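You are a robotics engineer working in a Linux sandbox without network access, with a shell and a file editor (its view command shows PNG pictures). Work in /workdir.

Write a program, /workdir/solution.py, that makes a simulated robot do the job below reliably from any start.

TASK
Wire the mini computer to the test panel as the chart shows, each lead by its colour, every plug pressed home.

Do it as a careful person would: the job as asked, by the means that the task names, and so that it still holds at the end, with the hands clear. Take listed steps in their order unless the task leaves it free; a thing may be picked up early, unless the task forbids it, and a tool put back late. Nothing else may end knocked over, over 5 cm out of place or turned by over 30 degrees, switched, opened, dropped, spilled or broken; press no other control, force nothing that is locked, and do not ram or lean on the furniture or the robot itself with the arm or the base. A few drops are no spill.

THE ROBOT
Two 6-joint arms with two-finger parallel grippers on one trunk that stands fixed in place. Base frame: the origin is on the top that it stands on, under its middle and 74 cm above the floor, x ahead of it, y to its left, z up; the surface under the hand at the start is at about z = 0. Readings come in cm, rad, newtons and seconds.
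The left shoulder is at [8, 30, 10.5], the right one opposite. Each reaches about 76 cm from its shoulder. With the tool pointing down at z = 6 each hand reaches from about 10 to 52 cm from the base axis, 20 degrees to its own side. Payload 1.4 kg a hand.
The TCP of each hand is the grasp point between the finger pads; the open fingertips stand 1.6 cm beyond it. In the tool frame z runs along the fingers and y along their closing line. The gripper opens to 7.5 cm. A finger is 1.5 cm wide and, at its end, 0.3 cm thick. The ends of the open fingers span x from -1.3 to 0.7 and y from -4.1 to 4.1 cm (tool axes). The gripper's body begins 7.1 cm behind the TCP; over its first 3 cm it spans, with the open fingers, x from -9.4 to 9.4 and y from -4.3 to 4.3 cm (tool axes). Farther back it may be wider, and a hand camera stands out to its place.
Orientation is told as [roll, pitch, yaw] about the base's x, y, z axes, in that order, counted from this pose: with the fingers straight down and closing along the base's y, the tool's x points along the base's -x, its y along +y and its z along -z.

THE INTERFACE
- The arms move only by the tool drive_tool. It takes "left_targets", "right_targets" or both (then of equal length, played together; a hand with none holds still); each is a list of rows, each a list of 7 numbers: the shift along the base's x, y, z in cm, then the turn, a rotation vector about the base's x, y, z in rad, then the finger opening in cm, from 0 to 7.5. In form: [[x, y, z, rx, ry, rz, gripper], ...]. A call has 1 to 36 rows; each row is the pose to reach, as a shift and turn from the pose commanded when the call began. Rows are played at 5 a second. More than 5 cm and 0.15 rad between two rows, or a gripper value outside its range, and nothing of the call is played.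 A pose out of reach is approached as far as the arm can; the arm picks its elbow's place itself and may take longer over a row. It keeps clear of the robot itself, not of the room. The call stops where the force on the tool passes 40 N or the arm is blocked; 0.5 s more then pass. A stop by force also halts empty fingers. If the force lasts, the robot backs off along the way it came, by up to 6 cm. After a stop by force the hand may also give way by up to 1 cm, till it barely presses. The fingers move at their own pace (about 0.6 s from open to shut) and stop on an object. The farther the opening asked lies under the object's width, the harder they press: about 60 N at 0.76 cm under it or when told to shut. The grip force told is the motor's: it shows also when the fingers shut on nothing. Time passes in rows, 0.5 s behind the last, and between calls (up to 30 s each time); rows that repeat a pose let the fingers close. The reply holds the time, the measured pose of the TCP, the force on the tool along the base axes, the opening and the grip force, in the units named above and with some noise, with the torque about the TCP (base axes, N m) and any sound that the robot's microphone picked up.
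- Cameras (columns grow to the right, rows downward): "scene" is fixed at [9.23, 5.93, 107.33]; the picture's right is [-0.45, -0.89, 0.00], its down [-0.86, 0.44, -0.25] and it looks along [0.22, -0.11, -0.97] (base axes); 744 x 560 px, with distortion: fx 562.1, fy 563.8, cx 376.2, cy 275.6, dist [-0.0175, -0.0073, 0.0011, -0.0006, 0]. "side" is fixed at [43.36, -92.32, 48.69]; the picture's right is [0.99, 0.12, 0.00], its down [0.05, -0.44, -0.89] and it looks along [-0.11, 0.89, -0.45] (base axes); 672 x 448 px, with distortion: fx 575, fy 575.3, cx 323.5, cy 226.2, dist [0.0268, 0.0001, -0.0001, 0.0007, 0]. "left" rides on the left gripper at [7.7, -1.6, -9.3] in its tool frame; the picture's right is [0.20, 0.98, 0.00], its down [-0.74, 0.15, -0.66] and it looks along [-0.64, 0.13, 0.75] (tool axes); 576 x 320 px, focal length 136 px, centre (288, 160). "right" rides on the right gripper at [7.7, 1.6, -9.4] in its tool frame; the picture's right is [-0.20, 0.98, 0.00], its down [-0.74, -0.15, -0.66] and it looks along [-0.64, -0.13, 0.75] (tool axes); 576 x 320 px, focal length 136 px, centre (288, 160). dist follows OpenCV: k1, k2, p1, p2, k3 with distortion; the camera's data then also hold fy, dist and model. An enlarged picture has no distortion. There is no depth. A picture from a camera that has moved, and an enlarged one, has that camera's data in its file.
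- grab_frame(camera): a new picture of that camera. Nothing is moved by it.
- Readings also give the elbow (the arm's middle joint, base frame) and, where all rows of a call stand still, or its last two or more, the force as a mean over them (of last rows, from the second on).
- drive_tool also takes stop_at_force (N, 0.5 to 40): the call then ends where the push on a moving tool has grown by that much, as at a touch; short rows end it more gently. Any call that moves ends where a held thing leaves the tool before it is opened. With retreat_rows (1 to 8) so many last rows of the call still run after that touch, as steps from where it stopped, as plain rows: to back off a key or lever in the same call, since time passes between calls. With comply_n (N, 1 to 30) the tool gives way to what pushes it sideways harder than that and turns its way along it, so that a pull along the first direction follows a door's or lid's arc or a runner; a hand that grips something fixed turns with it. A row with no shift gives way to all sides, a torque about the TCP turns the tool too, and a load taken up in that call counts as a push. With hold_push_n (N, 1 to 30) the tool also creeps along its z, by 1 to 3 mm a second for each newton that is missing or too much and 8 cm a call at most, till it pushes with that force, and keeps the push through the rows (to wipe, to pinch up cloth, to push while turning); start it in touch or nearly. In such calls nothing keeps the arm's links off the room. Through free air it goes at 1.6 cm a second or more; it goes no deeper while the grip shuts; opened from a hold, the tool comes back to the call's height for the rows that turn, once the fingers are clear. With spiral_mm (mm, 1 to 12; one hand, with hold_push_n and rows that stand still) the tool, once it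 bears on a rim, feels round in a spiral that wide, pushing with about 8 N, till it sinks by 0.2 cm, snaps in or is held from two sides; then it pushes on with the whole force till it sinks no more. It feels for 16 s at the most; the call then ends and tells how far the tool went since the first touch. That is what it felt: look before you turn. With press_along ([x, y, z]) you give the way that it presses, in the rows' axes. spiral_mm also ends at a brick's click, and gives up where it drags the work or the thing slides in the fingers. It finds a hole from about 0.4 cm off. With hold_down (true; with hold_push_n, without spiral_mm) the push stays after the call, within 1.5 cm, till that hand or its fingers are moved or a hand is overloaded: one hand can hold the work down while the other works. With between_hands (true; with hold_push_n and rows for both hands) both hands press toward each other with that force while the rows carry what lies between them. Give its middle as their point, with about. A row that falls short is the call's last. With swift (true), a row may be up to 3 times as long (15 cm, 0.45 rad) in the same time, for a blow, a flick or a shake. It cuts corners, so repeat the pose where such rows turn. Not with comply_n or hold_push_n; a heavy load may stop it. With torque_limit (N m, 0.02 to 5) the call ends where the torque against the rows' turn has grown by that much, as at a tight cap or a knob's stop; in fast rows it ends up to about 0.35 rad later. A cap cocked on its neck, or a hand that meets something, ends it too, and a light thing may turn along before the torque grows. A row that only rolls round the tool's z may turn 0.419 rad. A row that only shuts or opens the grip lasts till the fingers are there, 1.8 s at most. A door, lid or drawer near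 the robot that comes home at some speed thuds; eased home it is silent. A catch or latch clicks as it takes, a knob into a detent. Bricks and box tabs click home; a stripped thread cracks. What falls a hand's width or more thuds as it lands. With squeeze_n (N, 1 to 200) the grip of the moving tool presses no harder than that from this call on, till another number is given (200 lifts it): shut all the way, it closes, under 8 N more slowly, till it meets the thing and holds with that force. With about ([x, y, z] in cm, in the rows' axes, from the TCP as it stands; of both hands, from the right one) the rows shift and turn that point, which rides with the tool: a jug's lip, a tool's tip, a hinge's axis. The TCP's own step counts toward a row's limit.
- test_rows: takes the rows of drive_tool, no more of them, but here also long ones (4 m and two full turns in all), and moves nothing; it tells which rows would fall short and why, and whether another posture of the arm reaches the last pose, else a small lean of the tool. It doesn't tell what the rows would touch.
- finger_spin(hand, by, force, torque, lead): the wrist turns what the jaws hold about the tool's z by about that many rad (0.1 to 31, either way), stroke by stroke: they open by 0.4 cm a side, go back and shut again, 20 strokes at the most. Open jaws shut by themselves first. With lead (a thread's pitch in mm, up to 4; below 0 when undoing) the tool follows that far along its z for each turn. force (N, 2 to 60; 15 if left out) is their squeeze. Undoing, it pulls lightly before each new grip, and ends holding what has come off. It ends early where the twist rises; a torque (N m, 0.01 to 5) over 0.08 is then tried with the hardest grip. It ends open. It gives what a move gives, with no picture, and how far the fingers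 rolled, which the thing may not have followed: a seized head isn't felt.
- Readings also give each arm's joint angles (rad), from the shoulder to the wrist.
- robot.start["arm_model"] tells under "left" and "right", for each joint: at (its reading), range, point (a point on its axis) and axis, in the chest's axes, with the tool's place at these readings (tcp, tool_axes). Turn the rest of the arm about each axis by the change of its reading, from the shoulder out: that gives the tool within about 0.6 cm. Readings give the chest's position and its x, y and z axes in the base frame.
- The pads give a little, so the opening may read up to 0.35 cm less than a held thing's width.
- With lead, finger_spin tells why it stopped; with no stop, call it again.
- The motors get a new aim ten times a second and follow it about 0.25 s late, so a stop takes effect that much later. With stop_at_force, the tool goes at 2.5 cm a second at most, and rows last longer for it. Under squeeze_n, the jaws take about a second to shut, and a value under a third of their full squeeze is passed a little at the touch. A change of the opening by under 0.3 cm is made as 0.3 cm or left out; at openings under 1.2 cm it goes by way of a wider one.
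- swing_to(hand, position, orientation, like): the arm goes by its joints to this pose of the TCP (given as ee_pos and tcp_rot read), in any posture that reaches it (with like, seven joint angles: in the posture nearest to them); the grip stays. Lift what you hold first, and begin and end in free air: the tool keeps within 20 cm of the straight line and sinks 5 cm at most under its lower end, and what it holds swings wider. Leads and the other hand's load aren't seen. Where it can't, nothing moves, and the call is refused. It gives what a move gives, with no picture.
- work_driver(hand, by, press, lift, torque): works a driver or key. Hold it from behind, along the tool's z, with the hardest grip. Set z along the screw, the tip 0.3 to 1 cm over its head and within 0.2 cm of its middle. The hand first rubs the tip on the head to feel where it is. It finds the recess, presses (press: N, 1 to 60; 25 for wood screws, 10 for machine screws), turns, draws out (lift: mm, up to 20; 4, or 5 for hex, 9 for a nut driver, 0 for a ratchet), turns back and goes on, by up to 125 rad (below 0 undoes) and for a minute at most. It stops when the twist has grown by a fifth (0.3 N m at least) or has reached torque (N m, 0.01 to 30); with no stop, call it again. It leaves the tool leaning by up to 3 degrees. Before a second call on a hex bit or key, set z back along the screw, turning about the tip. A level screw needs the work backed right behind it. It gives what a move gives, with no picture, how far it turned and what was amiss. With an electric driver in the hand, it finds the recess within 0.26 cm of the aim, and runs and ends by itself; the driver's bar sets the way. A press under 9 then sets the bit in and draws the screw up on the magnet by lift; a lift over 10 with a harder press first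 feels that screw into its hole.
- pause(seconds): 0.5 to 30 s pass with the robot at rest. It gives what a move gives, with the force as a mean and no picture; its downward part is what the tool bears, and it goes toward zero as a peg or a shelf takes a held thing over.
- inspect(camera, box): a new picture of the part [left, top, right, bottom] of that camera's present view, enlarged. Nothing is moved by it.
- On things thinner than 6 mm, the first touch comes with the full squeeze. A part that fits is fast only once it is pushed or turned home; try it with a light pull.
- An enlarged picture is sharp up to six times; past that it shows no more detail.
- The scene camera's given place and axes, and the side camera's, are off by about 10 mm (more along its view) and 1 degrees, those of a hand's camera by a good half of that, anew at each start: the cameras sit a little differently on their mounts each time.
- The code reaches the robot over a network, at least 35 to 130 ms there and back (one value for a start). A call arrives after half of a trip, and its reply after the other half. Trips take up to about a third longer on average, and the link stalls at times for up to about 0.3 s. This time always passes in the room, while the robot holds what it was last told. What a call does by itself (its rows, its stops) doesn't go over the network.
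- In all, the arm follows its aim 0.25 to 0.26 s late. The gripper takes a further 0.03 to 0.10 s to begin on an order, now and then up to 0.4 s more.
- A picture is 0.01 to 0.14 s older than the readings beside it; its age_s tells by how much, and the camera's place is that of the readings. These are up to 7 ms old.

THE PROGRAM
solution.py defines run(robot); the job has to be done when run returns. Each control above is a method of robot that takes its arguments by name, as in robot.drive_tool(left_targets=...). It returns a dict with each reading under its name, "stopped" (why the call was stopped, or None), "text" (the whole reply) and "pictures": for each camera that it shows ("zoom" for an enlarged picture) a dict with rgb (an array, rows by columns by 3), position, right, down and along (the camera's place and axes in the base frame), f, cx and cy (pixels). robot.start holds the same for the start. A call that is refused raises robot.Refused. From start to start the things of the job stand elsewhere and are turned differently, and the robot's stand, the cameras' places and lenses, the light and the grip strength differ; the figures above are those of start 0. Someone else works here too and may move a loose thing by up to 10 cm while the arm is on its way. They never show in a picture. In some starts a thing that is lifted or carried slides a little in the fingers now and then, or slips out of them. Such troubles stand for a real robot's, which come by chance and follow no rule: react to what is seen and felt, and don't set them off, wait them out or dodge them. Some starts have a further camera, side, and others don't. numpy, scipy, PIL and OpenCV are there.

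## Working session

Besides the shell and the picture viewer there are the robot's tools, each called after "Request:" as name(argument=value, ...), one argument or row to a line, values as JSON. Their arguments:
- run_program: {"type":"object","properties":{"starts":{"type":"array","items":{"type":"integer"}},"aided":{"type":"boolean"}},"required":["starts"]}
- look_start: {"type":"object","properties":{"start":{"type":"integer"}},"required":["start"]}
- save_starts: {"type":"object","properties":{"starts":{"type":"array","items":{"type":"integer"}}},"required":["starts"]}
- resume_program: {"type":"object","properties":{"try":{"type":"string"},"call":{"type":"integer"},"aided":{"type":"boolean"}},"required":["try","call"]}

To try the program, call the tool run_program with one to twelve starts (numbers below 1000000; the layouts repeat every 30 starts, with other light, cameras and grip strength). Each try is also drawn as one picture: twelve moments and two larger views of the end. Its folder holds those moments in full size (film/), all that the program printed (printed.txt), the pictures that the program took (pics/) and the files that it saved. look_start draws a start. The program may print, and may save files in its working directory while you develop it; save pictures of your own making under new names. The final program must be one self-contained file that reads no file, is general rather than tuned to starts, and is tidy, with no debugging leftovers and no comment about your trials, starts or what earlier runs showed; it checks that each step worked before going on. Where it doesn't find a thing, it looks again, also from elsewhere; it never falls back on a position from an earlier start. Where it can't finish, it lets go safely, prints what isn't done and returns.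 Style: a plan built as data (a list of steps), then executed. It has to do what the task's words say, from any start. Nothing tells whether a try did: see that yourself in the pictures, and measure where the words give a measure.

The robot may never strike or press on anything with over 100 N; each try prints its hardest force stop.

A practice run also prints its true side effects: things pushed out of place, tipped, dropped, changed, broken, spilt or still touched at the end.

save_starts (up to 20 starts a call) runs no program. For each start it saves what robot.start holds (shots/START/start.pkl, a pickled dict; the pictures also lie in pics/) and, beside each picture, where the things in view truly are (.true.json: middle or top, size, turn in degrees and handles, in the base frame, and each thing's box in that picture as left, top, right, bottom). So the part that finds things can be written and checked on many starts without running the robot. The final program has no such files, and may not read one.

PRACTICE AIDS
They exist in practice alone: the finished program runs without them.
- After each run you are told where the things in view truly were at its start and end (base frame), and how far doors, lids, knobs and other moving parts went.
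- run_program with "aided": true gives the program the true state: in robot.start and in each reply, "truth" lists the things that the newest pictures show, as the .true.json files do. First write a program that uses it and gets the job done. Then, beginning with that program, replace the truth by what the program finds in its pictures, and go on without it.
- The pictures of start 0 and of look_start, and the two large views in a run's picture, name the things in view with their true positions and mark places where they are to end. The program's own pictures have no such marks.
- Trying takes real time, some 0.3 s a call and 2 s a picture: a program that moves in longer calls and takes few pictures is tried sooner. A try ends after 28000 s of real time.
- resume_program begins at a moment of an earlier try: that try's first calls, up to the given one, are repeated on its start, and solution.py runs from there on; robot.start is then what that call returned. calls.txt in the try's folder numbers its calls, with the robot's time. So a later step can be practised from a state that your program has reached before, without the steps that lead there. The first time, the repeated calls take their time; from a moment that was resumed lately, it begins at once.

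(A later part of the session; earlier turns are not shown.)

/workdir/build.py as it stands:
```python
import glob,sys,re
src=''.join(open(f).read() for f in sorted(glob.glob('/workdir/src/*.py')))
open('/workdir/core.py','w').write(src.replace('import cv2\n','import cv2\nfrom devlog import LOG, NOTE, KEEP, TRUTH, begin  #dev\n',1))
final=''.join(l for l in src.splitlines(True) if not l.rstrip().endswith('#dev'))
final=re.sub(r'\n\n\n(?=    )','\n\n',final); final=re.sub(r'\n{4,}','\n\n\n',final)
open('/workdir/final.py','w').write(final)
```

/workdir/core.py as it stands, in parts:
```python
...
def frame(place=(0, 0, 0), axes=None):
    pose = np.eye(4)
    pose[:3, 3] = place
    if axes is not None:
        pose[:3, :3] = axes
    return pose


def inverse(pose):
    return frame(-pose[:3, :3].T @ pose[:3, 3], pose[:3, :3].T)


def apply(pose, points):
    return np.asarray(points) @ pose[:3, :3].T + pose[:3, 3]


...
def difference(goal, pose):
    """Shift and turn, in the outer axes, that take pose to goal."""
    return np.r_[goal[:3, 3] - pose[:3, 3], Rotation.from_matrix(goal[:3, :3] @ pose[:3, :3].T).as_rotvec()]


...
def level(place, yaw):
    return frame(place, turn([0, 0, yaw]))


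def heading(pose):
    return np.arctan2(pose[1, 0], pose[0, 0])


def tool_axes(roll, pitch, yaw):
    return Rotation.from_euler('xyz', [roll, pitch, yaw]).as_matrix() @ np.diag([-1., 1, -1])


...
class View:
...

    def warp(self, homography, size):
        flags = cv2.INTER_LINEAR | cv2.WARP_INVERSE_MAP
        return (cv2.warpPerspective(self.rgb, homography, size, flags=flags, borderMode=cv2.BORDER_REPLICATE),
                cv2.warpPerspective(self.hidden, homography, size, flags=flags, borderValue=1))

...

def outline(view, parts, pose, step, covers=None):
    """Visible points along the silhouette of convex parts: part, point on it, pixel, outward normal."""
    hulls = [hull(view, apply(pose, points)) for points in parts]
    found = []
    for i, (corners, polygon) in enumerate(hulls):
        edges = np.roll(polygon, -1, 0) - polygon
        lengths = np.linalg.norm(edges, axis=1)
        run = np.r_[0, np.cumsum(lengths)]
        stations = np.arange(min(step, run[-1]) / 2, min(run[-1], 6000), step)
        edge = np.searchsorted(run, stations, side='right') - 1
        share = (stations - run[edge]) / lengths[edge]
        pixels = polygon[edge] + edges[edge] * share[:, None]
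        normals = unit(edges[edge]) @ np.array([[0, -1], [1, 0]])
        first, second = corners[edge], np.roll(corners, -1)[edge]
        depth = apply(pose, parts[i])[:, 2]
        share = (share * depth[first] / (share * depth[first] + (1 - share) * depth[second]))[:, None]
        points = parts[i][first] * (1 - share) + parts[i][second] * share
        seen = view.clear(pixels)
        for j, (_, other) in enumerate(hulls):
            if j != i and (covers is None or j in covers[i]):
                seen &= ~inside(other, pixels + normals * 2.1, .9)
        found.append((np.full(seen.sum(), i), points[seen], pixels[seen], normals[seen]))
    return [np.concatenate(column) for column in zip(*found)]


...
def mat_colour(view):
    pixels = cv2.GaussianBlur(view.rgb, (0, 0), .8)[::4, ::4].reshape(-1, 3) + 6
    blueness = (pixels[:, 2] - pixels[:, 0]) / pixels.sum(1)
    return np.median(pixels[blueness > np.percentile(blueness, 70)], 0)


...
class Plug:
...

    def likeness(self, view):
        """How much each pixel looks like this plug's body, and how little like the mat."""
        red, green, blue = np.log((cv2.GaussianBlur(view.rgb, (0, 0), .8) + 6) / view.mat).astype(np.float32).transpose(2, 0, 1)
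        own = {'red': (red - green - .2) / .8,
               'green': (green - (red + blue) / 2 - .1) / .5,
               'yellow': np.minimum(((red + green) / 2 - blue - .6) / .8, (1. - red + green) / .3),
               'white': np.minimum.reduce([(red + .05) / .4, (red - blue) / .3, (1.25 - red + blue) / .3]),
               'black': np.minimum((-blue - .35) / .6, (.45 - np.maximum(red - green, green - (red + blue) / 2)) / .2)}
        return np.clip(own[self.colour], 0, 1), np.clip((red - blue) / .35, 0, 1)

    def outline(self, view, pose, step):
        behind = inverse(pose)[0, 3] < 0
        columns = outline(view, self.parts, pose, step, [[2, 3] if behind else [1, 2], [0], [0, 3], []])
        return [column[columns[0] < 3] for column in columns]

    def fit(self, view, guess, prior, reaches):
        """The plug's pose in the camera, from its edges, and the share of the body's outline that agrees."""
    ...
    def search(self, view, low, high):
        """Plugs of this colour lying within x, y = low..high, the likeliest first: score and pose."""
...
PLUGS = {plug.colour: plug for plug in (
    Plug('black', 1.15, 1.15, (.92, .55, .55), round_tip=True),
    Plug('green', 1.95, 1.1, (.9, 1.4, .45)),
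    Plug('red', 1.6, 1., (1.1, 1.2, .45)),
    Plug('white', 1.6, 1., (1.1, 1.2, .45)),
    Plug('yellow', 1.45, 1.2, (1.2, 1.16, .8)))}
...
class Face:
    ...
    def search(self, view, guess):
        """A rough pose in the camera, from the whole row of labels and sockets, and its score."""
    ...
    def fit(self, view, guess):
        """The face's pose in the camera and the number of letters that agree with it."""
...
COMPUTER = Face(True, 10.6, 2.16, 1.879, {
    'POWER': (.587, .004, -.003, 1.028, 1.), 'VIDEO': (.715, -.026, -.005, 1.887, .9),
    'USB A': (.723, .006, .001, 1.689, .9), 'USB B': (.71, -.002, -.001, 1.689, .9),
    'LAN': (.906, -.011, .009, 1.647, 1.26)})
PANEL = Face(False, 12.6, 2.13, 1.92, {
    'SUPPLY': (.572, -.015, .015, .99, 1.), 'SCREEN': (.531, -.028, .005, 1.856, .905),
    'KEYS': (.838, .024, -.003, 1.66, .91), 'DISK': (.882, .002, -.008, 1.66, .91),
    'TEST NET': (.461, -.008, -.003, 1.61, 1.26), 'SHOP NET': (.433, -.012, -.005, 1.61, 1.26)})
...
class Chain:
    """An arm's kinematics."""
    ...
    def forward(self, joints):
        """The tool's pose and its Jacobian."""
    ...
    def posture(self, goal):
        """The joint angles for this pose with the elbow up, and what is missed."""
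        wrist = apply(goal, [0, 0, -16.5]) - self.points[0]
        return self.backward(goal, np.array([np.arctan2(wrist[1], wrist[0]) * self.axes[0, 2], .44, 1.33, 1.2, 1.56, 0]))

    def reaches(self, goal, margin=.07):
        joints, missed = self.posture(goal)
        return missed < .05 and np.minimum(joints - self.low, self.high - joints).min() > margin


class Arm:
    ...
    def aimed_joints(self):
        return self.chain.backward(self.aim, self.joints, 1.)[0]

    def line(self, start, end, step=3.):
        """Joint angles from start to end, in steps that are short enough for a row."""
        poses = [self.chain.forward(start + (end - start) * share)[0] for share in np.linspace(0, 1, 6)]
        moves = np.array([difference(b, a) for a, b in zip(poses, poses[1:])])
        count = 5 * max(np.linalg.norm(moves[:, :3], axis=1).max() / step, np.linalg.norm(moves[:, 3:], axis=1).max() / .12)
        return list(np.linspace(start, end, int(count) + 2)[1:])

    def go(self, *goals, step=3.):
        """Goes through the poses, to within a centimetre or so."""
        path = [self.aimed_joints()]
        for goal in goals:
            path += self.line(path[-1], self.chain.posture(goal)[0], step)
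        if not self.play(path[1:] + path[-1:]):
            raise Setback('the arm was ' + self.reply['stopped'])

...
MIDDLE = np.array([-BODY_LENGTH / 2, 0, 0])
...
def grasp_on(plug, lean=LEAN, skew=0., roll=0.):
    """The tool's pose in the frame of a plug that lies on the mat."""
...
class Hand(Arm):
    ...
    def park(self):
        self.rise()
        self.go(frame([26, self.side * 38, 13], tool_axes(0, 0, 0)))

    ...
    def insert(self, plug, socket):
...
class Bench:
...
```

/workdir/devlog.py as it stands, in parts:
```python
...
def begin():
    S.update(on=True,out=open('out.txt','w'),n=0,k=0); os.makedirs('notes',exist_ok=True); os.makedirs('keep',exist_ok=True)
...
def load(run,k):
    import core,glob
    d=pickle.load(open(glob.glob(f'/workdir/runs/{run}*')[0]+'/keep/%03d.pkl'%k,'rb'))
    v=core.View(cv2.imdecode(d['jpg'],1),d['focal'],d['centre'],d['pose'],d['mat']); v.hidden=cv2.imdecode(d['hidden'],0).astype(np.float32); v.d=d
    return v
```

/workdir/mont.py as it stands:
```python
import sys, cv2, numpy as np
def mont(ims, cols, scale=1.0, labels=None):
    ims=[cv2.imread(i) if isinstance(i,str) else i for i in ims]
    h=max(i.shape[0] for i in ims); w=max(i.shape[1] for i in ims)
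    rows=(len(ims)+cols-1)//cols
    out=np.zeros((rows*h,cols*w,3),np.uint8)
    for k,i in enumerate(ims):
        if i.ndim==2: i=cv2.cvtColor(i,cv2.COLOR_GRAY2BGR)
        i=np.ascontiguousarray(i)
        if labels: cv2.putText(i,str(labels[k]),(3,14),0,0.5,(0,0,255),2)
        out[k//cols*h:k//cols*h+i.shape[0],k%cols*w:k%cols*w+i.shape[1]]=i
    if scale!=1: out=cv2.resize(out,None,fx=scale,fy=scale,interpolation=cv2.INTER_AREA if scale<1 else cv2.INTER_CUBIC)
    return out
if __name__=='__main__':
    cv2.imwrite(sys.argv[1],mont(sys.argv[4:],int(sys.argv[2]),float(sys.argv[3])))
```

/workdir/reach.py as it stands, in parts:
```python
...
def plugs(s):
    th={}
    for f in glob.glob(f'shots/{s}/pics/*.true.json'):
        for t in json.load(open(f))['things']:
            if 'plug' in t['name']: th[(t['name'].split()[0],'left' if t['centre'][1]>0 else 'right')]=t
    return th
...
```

View /workdir/v/a.png

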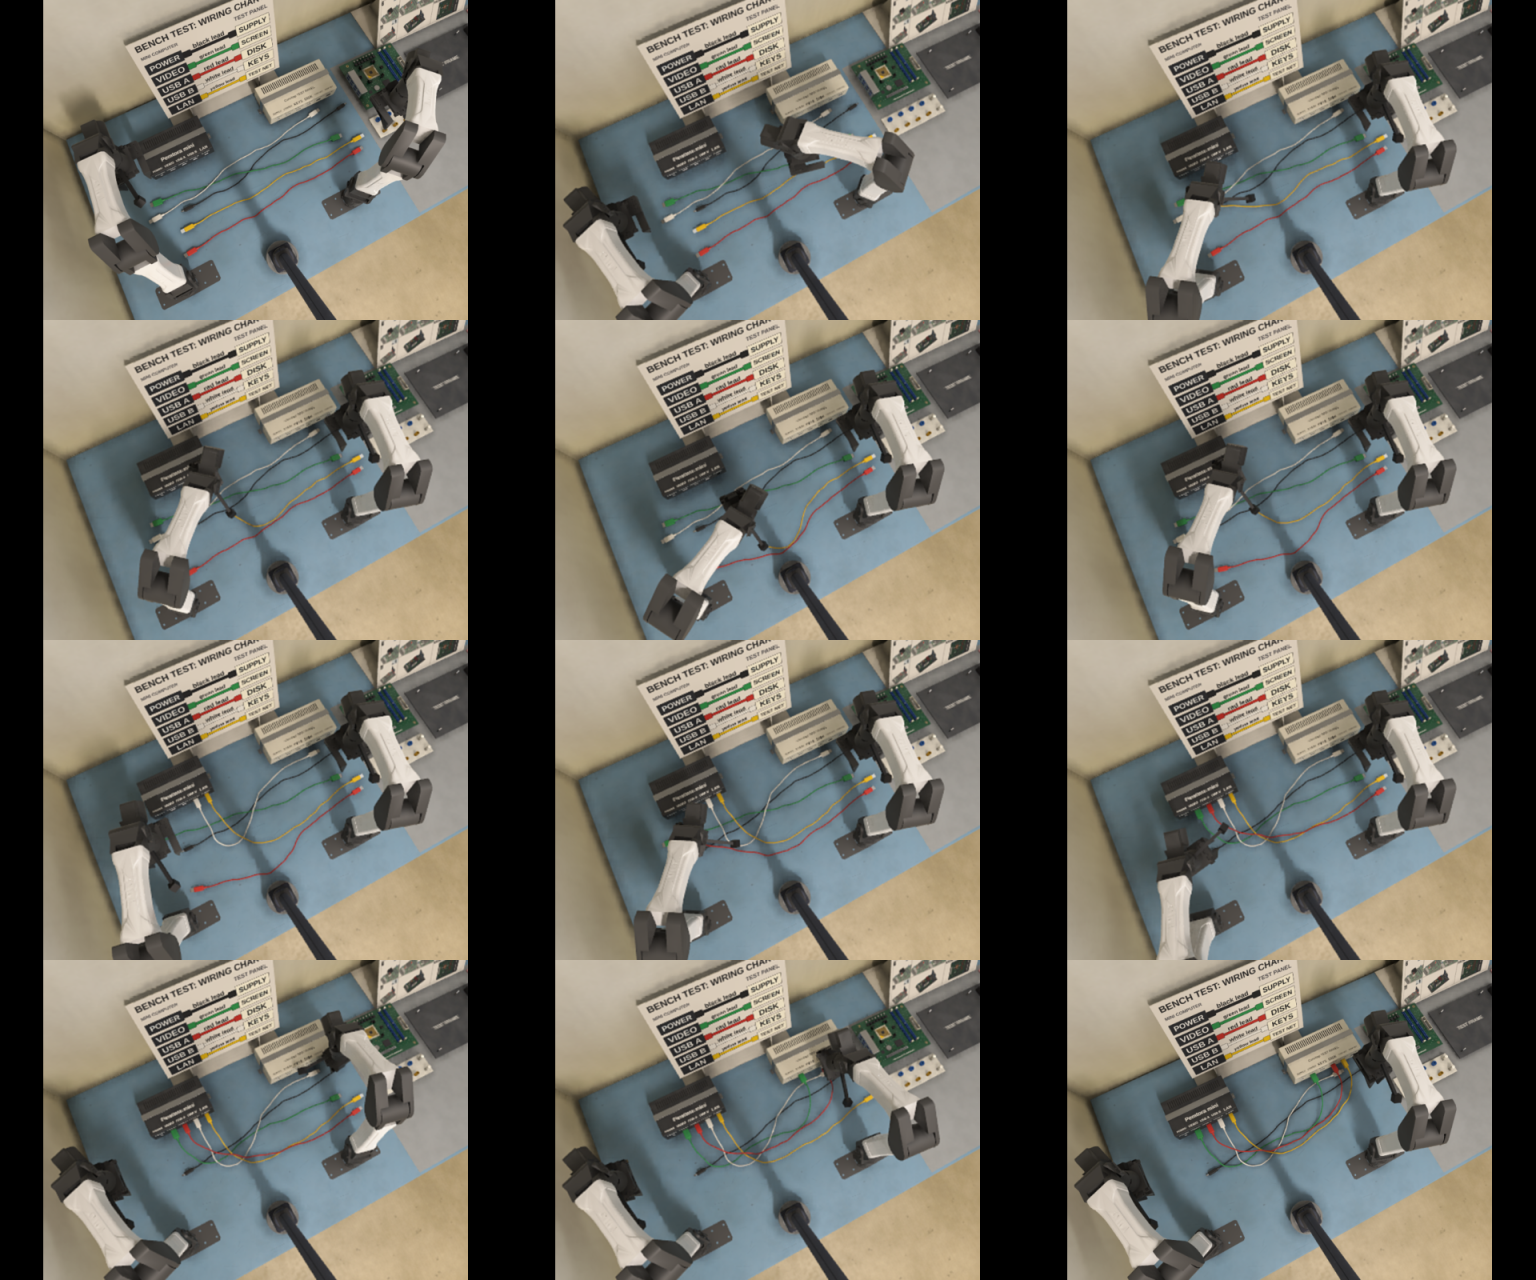

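```bash
cd /workdir && python3 - <<'E'
import re
p='src/c_plug.py'; s=open(p).read()
a=s.index('    def likeness'); b=s.index('    def outline')
s=s[:a]+'''    def likeness(self, view):
        """How much each pixel looks like this plug's body, and how little like the mat."""
        red, green, blue = view.shades()
        own = {'red': lambda: (red - green - .3) / .8,
               'green': lambda: (green - (red + blue) / 2 - .1) / .5,
               'yellow': lambda: np.minimum(((red + green) / 2 - blue - .6) / .8, (1. - red + green) / .3),
               'white': lambda: np.minimum.reduce([(red + .05) / .4, (red - blue) / .3, (1.25 - red + blue) / .3]),
               'black': lambda: np.minimum.reduce([(-blue - .35) / .4, (red - blue - .06) / .26, (.85 - red + blue) / .2,
                                                   (.25 - green + (red + blue) / 2) / .15])}[self.colour]()
        return np.clip(own, 0, 1), np.clip((red - blue) / .35, 0, 1)

'''+s[b:]
open(p,'w').write(s)
p='src/b_view.py'; s=open(p).read()
s=s.replace('''    def warp(self''','''    def shades(self):
        """The logarithms of red, green and blue against the mat's, with the light's tint here taken out."""
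        red, green, blue = np.log((cv2.GaussianBlur(self.rgb, (0, 0), .8) + 3) / self.mat).astype(np.float32).transpose(2, 0, 1)
        tints = (red - blue)[::3, ::3][self.hidden[::3, ::3] < .5]
        tint = np.clip(np.percentile(np.r_[tints, 0], 30), -.1, .15) / 2
        return red - tint, green, blue + tint

    def warp(self''')
s=s.replace("reshape(-1, 3) + 6","reshape(-1, 3) + 3")
open(p,'w').write(s)
E
python3 build.py; cat > t2.py <<'E'
import pickle,glob,devlog,numpy as np,cv2,sys,time
from core import *
from mont import mont
from reach import plugs
ims=[];lab=[]
for d in sorted(glob.glob('runs/018*')):
    s=int(d.split('start')[1]); TH=plugs(s); o=pickle.load(open(d+'/o.pkl','rb'))
    n=len(glob.glob(d+'/keep/*'))
    for k in range(n):
        V=devlog.load(d[5:],k)
        if abs(V.focal/136-1.6)>.1: continue
        V.mat=V.mat-3
        h=V.d['name']; y=26 if h=='left' else -33; F=o[h]; face=COMPUTER if h=='left' else PANEL
        im=V.rgb[...,::-1].astype(np.uint8).copy(); line=f'{s} {k} {h[0]} '
        for c,p in PLUGS.items():
            hits=p.search(V,[6,y-26],[50,y+26]); t=TH[(c,h)]; res=[]
            for sc,P in hits[:3]:
                m=apply(P,MIDDLE); q=apply(inverse(F),m)
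                if q[0]>-.3 and abs(q[1])<face.half_width+1 or sc<.5: continue
                e=np.hypot(*(m[:2]-t['centre'][:2])); ey=(np.degrees(heading(P))-t['yaw']-90+180)%360-180
                P2,sh=p.fit(V,inverse(V.pose)@P,[1,1,1,.03,.03,.1],(4,3,2))
                res.append(f'{sc:.2f}/{sh:.2f}'+('' if e<4 and abs(ey)<25 else f'!({m[0]:.0f},{m[1]:.0f},{ey:.0f})'))
                for px in p.outline(V,P2,2)[2]: im[int(px[1]),int(px[0])]=(255,0,255)
            line+=f'| {c[0]} '+' '.join(res)+' '
        print(line); ims.append(im); lab.append(f'{s} {k}')
pickle.dump((ims,lab),open('v/t2.pkl','wb'))
cv2.imwrite('v/a.png',mont(ims[:16],4,.85,lab));cv2.imwrite('v/b.png',mont(ims[16:],4,.85,lab[16:]))
E
time python3 t2.py
```

```text
13 3 l | b 0.79/0.80 0.54/0.43!(27,50,-84) 0.54/0.43!(27,50,-84) | g 0.81/0.88 0.81/0.88 | r  | w 0.89/1.00 | y  
13 4 l | b 0.71/1.00 0.55/0.51!(17,49,-91) 0.54/0.35!(11,50,82) | g 0.77/0.73 0.77/0.73 0.59/0.15!(23,23,-16) | r 0.86/1.00 0.86/1.00 | w 0.76/1.00 0.76/1.00 | y 0.85/0.94 0.84/0.94 
13 9 r | b 0.83/0.90 0.56/0.58!(34,-51,-83) | g 0.81/0.81 0.81/0.81 0.58/0.36!(22,-42,6) | r  | w 0.86/1.00 0.56/0.41!(26,-52,-89) | y 0.86/0.98 0.85/0.98 
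13 10 r | b 0.71/1.00 0.57/0.37!(9,-31,-7) 0.56/0.37!(9,-31,-7) | g 0.80/0.68 0.79/0.68 0.58/0.59!(22,-42,6) | r 0.85/0.97 0.85/0.97 | w 0.70/1.00 0.56/0.28!(26,-52,-89) | y 0.84/0.97 0.83/0.97 
20 3 l | b 0.56/0.39!(31,43,79) 0.56/0.41!(27,42,79) 0.56/0.36!(25,42,79) | g 0.80/0.69 0.80/0.69 0.57/0.58!(36,30,-1) | r  | w 0.86/1.00 0.85/1.00 | y 0.82/1.00 0.81/1.00 
20 4 l | b 0.75/0.89 0.52/0.48!(10,42,79) 0.52/0.48!(11,42,79) | g 0.58/0.96!(36,30,6) 0.56/0.46!(35,22,179) | r 0.82/0.94 0.81/0.94 | w  | y 0.79/1.00 0.78/1.00 
20 8 r | b 0.77/0.89 | g 0.80/0.87 0.80/0.87 | r  | w 0.84/0.96 0.84/0.96 0.54/0.38!(23,-54,91) | y 0.80/1.00 0.79/1.00 
20 9 r | b 0.51/0.31!(9,-31,-11) | g 0.65/0.89 0.51/0.96!(36,-33,-9) | r 0.86/1.00 0.86/1.00 | w 0.53/0.52!(27,-56,91) | y 0.75/1.00 0.74/1.00 
23 3 l | b 0.73/1.00 0.57/0.49!(25,47,-77) 0.57/0.44!(25,47,95) | g 0.79/0.86 0.78/0.86 | r  | w 0.75/1.00 | y  
23 4 l | b 0.55/0.43!(11,47,95) 0.54/0.43!(11,47,95) 0.53/0.36!(24,48,95) | g  | r 0.84/1.00 0.84/1.00 | w  | y 0.69/1.00 0.69/1.00 
23 9 r | b 0.82/0.78 | g 0.84/0.87 0.84/0.87 | r  | w 0.88/0.97 0.51/0.35!(26,-55,-171) 0.51/0.29!(22,-51,84) | y 0.80/1.00 0.79/1.00 
23 10 r | b 0.71/1.00 0.59/0.32!(9,-32,-10) 0.59/0.32!(9,-32,-10) | g 0.80/0.92 0.80/0.92 | r 0.86/0.97 0.85/0.97 | w 0.50/0.42!(25,-52,-81) | y  
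25 3 l | b 0.61/1.00 0.52/0.47!(25,49,-85) 0.52/0.47!(25,49,-85) | g 0.82/0.85 0.82/0.85 | r  | w 0.90/1.00 | y  
25 4 l | b 0.51/0.40!(12,49,-92) 0.51/0.34!(15,49,-85) 0.50/1.00!(38,36,178) | g 0.73/0.92 0.73/0.92 0.52/0.38!(21,26,8) | r 0.86/0.95 0.86/0.95 | w 0.68/1.00 | y 0.79/1.00 0.78/1.00 
25 9 r | b 0.62/1.00 | g 0.83/1.00 0.83/1.00 | r  | w 0.89/0.89 0.88/0.89 0.51/0.43!(26,-54,-167) | y 0.80/0.98 0.79/0.98 
25 10 r | b 0.53/0.38!(30,-57,-6) 0.52/0.35!(30,-54,-179) 0.52/0.48!(30,-54,-179) | g 0.78/1.00 0.78/1.00 | r 0.82/0.93 0.82/0.93 | w 0.64/0.94 0.51/0.47!(25,-50,89) | y 0.74/0.96 0.74/1.00 
27 3 l | b 0.75/0.94 0.54/0.55!(25,49,86) 0.53/0.56!(24,49,86) | g  | r  | w 0.88/1.00 0.87/1.00 | y 0.54/0.96 0.53/0.96 
27 4 l | b 0.65/1.00 0.55/0.43!(11,49,86) 0.55/0.43!(11,49,86) | g  | r 0.85/0.89 0.85/0.89 | w  | y 0.77/1.00 0.75/1.00 
27 10 r | b 0.66/0.60!(24,-31,175) | g 0.83/0.90 0.83/0.90 | r  | w 0.88/0.97 0.61/0.37!(21,-47,-89) | y 0.85/1.00 0.83/0.98 
27 11 r | b 0.65/0.93 0.52/0.40!(28,-54,-177) | g 0.69/0.86 0.69/0.86 | r 0.86/0.97 0.85/0.97 | w 0.54/0.44!(19,-47,-82) 0.54/0.33!(20,-47,91) | y 0.70/1.00 0.68/1.00 
29 3 l | b 0.56/0.95 0.54/0.53!(28,48,91) 0.54/0.58!(27,48,91) | g 0.77/0.79 0.77/0.79 0.58/0.30!(30,31,4) | r  | w 0.89/1.00 0.89/1.00 | y 0.82/0.97 0.81/0.97 
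29 4 l | b  | g 0.59/0.65!(30,32,-3) | r 0.86/0.83 0.86/0.83 | w 0.55/1.00 | y 0.79/1.00 0.79/1.00 
29 9 r | b 0.64/0.97 | g 0.79/0.85 0.79/0.85 | r  | w 0.77/0.82 0.76/0.82 0.65/0.37!(23,-50,-77) | y 0.60/0.97 0.60/0.97 
29 10 r | b 0.62/0.30!(32,-57,1) 0.53/0.95 | g 0.76/0.88 0.76/0.88 | r 0.80/0.98 0.80/0.98 | w  | y 0.76/0.97 0.75/0.97 
7 3 l | b 0.82/0.96 0.54/0.44!(24,47,-84) 0.54/0.38!(23,47,82) | g 0.79/0.93 0.79/0.93 0.59/0.38!(30,30,-5) | r  | w 0.90/1.00 0.90/1.00 | y 0.85/1.00 0.84/1.00 
7 4 l | b 0.67/1.00 0.54/0.47!(11,48,-91) 0.54/0.44!(13,48,-84) | g 0.52/0.40!(30,30,-4) | r 0.85/1.00 0.85/1.00 | w 0.66/1.00 | y 0.74/1.00 0.73/1.00 
7 9 r | b 0.83/0.98 | g 0.80/0.86 0.80/0.86 | r  | w 0.88/0.97 0.88/0.97 | y  
7 10 r | b 0.68/1.00 0.67/1.00 0.54/0.26!(9,-34,-1) | g 0.54/0.73!(34,-28,-177) 0.53/0.70!(20,-32,25) | r 0.88/1.00 0.87/1.00 | w 0.51/0.55!(27,-51,97) | y 0.79/0.97 0.79/0.97 
9 3 l | b 0.79/1.00 | g 0.78/0.77 0.78/0.77 | r  | w 0.80/1.00 | y  
9 4 l | b 0.52/0.20!(11,49,-90) 0.51/0.61!(8,27,-180) 0.51/0.49!(10,50,-83) | g 0.67/0.61!(34,22,-175) | r 0.88/0.91 0.87/0.91 | w 0.67/0.95 | y 0.76/1.00 0.75/1.00 
9 10 r | b 0.76/0.93 | g 0.81/0.81 0.81/0.81 | r  | w 0.86/1.00 0.57/0.38!(21,-50,-82) 0.56/0.42!(23,-50,90) | y 0.83/0.98 0.82/0.98 
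9 11 r | b 0.53/0.45!(8,-30,0) 0.52/0.39!(8,-30,0) 0.52/0.57!(7,-38,-8) | g  | r 0.85/0.97 0.85/0.90 | w 0.52/0.31!(23,-49,90) 0.51/0.48!(27,-52,-90) | y  
real	0m45.910s
user	0m45.145s
sys	0m0.939s
```

View /workdir/v/a.png

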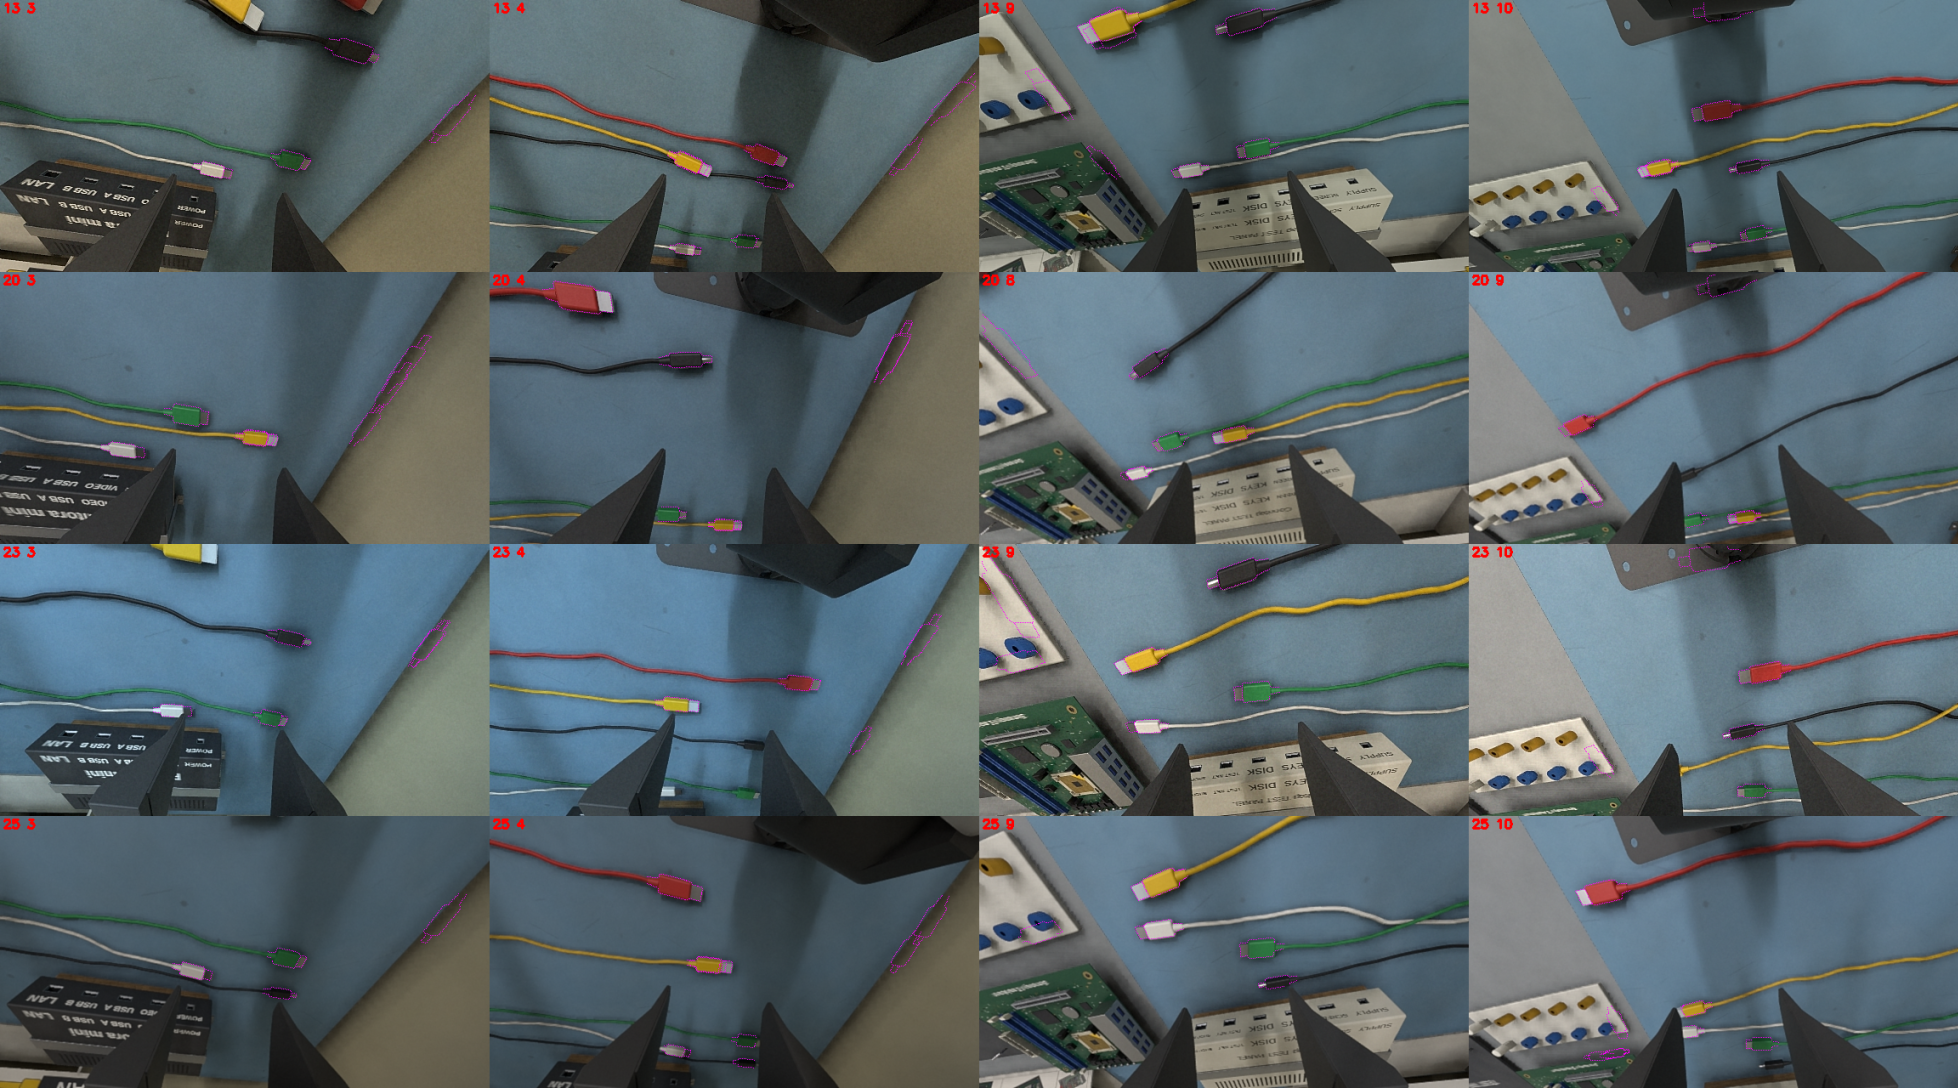

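```bash
cd /workdir && grep -h "  test" runs/01[67]*/out.txt | sort | uniq -c | sort -rn | head -12; python3 - <<'E'
import pickle,numpy as np
from core import *
st=pickle.load(open('shots/0/start.pkl','rb'))
for h in('left','right'):
    c=Chain(st,h); print(c.low,c.high,c.home); print(c.points,c.axes)
E
cat > solution.py <<'E'
import sys; sys.path.insert(0,'/workdir')
import devlog,pickle,itertools,os
from core import *
def run(robot):
    devlog.begin(); B=Bench(robot); out=[]
    for h in B.hands: h.park()
    rng=np.random.default_rng(0); h=B.hands[0]; n=0
    h.go(frame([24,24,13],tool_axes(0,0,1.3)))
    while n<700:
        x,y=rng.uniform(10.5,18),rng.uniform(20,40); lean=rng.choice([.46,.25,0,-.25,-.46]); skew=rng.uniform(-.4,.4)+rng.choice([0,np.pi]); roll=rng.choice([0,.2,-.2,.38,-.38])
        G=level([x,y,.5],np.pi/2)@frame(-MIDDLE)@grasp_on(PLUGS['red'],lean,skew,roll)
        if not h.chain.reaches(G,.03): continue
        path = h.line(h.aimed_joints(), h.chain.posture(G)[0], 12.)[::-3][::-1]
        rows = [[*map(float, difference(h.chain.forward(j)[0], h.aim)), 3.] for j in path]
        try: text = robot.test_rows(left_targets=rows)['text']
        except robot.Refused as e: text='REF '+str(e)
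        out.append(((x,y,lean,skew,roll),G,h.chain.posture(G)[0],len(rows),text)); n+=1
    pickle.dump(out,open('o.pkl','wb'))
E
```

```text
     39   test every row is in reach
      8   test left hand would fall short: row 4, 5, 6 (row 4: the arm would meet the robot's body; short by 1.3 cm and 0.227 rad; no clear posture reaches the last pose from here; it does with the tool turned by [0
      6   test left hand would fall short: row 3, 4, 5 (row 3: the arm would meet the robot's body; short by 2.5 cm and 0.297 rad; no clear posture reaches the last pose from here)
      6   test left hand would fall short: row 3, 4, 5 (row 3: the arm would meet the robot's body; short by 1.1 cm and 0.122 rad; no clear posture reaches the last pose from here)
      5   test left hand would fall short: row 3, 4, 5 (row 3: the arm would meet the robot's body; short by 1.2 cm and 0.14 rad; no clear posture reaches the last pose from here)
      4   test left hand would fall short: row 5, 6 (row 5: the arm would meet the robot's body; short by 2.5 cm and 0.367 rad; no clear posture reaches the last pose from here; it does with the tool turned by [0.14
      4   test left hand would fall short: row 5, 6 (row 5: the arm would meet the robot's body; short by 1.2 cm and 0.192 rad; no clear posture reaches the last pose from here; it does with the tool turned by [0.05
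      4   test left hand would fall short: row 5, 6 (row 5: the arm would meet the robot's body; short by 0.7 cm and 0.122 rad; no clear posture reaches the last pose from here; it does with the tool turned by [0.08
      4   test left hand would fall short: row 5 (row 5: the arm would meet the robot's body; short by 2.8 cm and 0.367 rad; no clear posture reaches the last pose from here; it does with the tool turned by [0.0, 0.
      4   test left hand would fall short: row 4, 5, 6, 7 (row 4: the arm would meet the robot's body; short by 1.8 cm and 0.279 rad; no clear posture reaches the last pose from here)
      4   test left hand would fall short: row 4, 5, 6 (row 4: the arm would meet the robot's body; short by 2.2 cm and 0.384 rad; no clear posture reaches the last pose from here)
      4   test left hand would fall short: row 4, 5, 6 (row 4: the arm would meet the robot's body; short by 1.1 cm and 0.157 rad; no clear posture reaches the last pose from here)
[-2.58 -1.54  0.03 -1.54  0.03 -2.06] [3.02 2.06 3.05 1.54 3.11 2.06] [0.01 0.44 1.33 1.38 1.56 0.01]
[[ 6.01 30.01  6.42]
 [ 8.01 29.99 10.51]
 [19.24 29.87 34.41]
 [44.44 29.61 35.38]
 [48.3  29.58 27.93]
 [44.3  29.58 24.45]] [[ 0.    0.   -1.  ]
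 [ 0.01  1.    0.  ]
 [ 0.01  1.    0.  ]
 [ 0.01  1.    0.  ]
 [ 1.   -0.01 -0.01]
 [ 0.01  0.01  1.  ]]
[-2.58 -1.54  0.03 -1.54  0.03 -2.06] [3.02 2.06 3.05 1.54 3.11 2.06] [-0.85  0.07  1.77  1.31  1.58 -0.84]
[[  6.01 -29.99   6.42]
 [  7.33 -31.49  10.51]
 [  8.59 -32.94  36.84]
 [ 25.21 -51.9   36.17]
 [ 27.76 -54.81  28.73]
 [ 25.11 -51.84  25.24]] [[ 0.    0.    1.  ]
 [ 0.75  0.66  0.  ]
 [ 0.75  0.66  0.  ]
 [ 0.75  0.66  0.  ]
 [-0.66  0.75  0.01]
 [-0.01  0.   -1.  ]]
```

Request:
run_program(
  starts=[0],
)

```text
start 0: the program ran to its end; ended at 51 s after 703 calls; force stops 0; side effects: none; picture: runs/019_start0/film.png
truly, at the start (base frame, cm): black test lead middle [31.4, -11.6, 0.3]; black lead plug middle [27.5, 20.1, 0.6], turned 0.0 degrees; black lead plug middle [35.6, -43.4, 0.6], turned -173.0 degrees; green test lead middle [29.7, -3.6, 0.3]; green lead plug middle [33.8, 28.4, 0.6], turned -5.0 degrees; green lead plug middle [26.5, -35.6, 0.6], turned 174.0 degrees; red test lead middle [16.7, -7.5, 0.2]; red lead plug middle [14.5, 24.8, 0.5], turned 4.0 degrees; red lead plug middle [19.0, -39.9, 0.5], turned -176.0 degrees; white test lead middle [33.6, -1.3, 0.3]; white lead plug middle [29.3, 30.7, 0.5], turned 3.0 degrees; white lead plug middle [37.9, -33.3, 0.5], turned -172.0 degrees; yellow test lead middle [22.2, -9.9, 0.3]; yellow lead plug middle [21.7, 22.6, 0.6], turned 1.0 degrees; yellow lead plug middle [22.7, -42.4, 0.6], turned -179.0 degrees; spacer middle [20.8, -52.3, 1.7], turned -90.0 degrees
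truly, at the end (base frame, cm): black test lead middle [31.4, -11.6, 0.3]; black lead plug middle [27.5, 20.1, 0.6], turned 0.0 degrees; black lead plug middle [35.6, -43.4, 0.6], turned -173.0 degrees; green test lead middle [29.7, -3.6, 0.3]; green lead plug middle [33.8, 28.4, 0.6], turned -5.0 degrees; green lead plug middle [26.5, -35.6, 0.6], turned 174.0 degrees; red test lead middle [16.7, -7.5, 0.2]; red lead plug middle [14.5, 24.8, 0.5], turned 4.0 degrees; red lead plug middle [19.0, -39.9, 0.5], turned -176.0 degrees; white test lead middle [33.6, -1.3, 0.3]; white lead plug middle [29.3, 30.7, 0.5], turned 3.0 degrees; white lead plug middle [37.9, -33.3, 0.5], turned -172.0 degrees; yellow test lead middle [22.2, -9.9, 0.3]; yellow lead plug middle [21.7, 22.6, 0.6], turned 1.0 degrees; yellow lead plug middle [22.7, -42.4, 0.6], turned -179.0 degrees; thumb nut middle [25.2, -52.3, 1.6], turned 180.0 degrees
```

```bash
cd /workdir && cat > t3.py <<'E'
import pickle,numpy as np,collections,re
from core import *
np.set_printoptions(precision=2,suppress=True,linewidth=200)
o=pickle.load(open('runs/019_start0/o.pkl','rb'))
print(collections.Counter(re.sub(r'[-\d.]+','#',re.sub(r'row [\d, ]+','row ',t[4]))[:150] for t in o).most_common(8))
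ok=np.array(['fall short' not in t[4] for t in o]); P=np.array([t[0] for t in o]); J=np.array([t[2] for t in o]); G=np.array([t[1] for t in o])
print(ok.mean())
st=pickle.load(open('shots/0/start.pkl','rb'))
# distance of points on the tool to the base axis
best=[]
for zt in np.arange(-22,1,2.):
  for xt in np.arange(-8,9,2.):
    q=np.array([apply(g,[xt,0,zt]) for g in G]); d=np.hypot(q[:,0]-6,q[:,1]-30)
    acc=max((((d>t)==ok).mean(),t) for t in np.arange(4,18,.25)); best.append((acc,xt,zt))
print(sorted(best)[-5:])
for j in range(6):
    print(j,max((max(((J[:,j]>t)==ok).mean(),((J[:,j]<t)==ok).mean()),t) for t in np.arange(-3,3,.02)))
for x0 in np.arange(10.5,18,1):
    m=(P[:,0]>x0)&(P[:,0]<x0+1); print(x0,[f'{ok[m&(P[:,1]>y)&(P[:,1]<y+4)].sum()}/{(m&(P[:,1]>y)&(P[:,1]<y+4)).sum()}' for y in range(20,40,4)])
E
python3 t3.py
```

```text
[("left hand would fall short: row (row : the arm would meet the robot's body; short by # cm and # rad; no clear posture reaches the last pose from here)", 376), ("left hand would fall short: row (row : the arm would meet the robot's body; short by # cm and # rad; no clear posture reaches the last pose from here;", 210), ('every row is in reach', 85), ("left hand would fall short: row (row : the arm would meet the robot's body; short by # cm and # rad; another posture of the arm reaches the last pose)", 29)]
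0.12142857142857143
[((np.float64(0.9371428571428572), np.float64(14.25)), np.float64(0.0), np.float64(-6.0)), ((np.float64(0.94), np.float64(14.75)), np.float64(0.0), np.float64(-8.0)), ((np.float64(0.94), np.float64(16.5)), np.float64(0.0), np.float64(-14.0)), ((np.float64(0.9414285714285714), np.float64(15.25)), np.float64(0.0), np.float64(-10.0)), ((np.float64(0.9414285714285714), np.float64(16.0)), np.float64(0.0), np.float64(-12.0))]
0 (np.float64(0.8785714285714286), np.float64(2.9800000000000058))
1 (np.float64(0.8928571428571429), np.float64(0.18000000000000282))
2 (np.float64(0.9142857142857143), np.float64(2.4200000000000053))
3 (np.float64(0.8785714285714286), np.float64(2.9800000000000058))
4 (np.float64(0.8785714285714286), np.float64(2.9800000000000058))
5 (np.float64(0.88), np.float64(-2.019999999999999))
10.5 ['0/19', '0/11', '0/18', '0/25', '0/8']
11.5 ['2/22', '0/16', '0/19', '0/16', '1/18']
12.5 ['0/19', '0/17', '0/24', '0/15', '0/14']
13.5 ['2/23', '1/16', '0/19', '0/12', '3/21']
14.5 ['2/18', '0/22', '0/17', '2/14', '9/22']
15.5 ['4/14', '2/18', '4/24', '1/20', '4/17']
16.5 ['5/23', '4/22', '5/23', '4/19', '7/15']
17.5 ['2/14', '4/11', '4/9', '5/15', '8/11']
```

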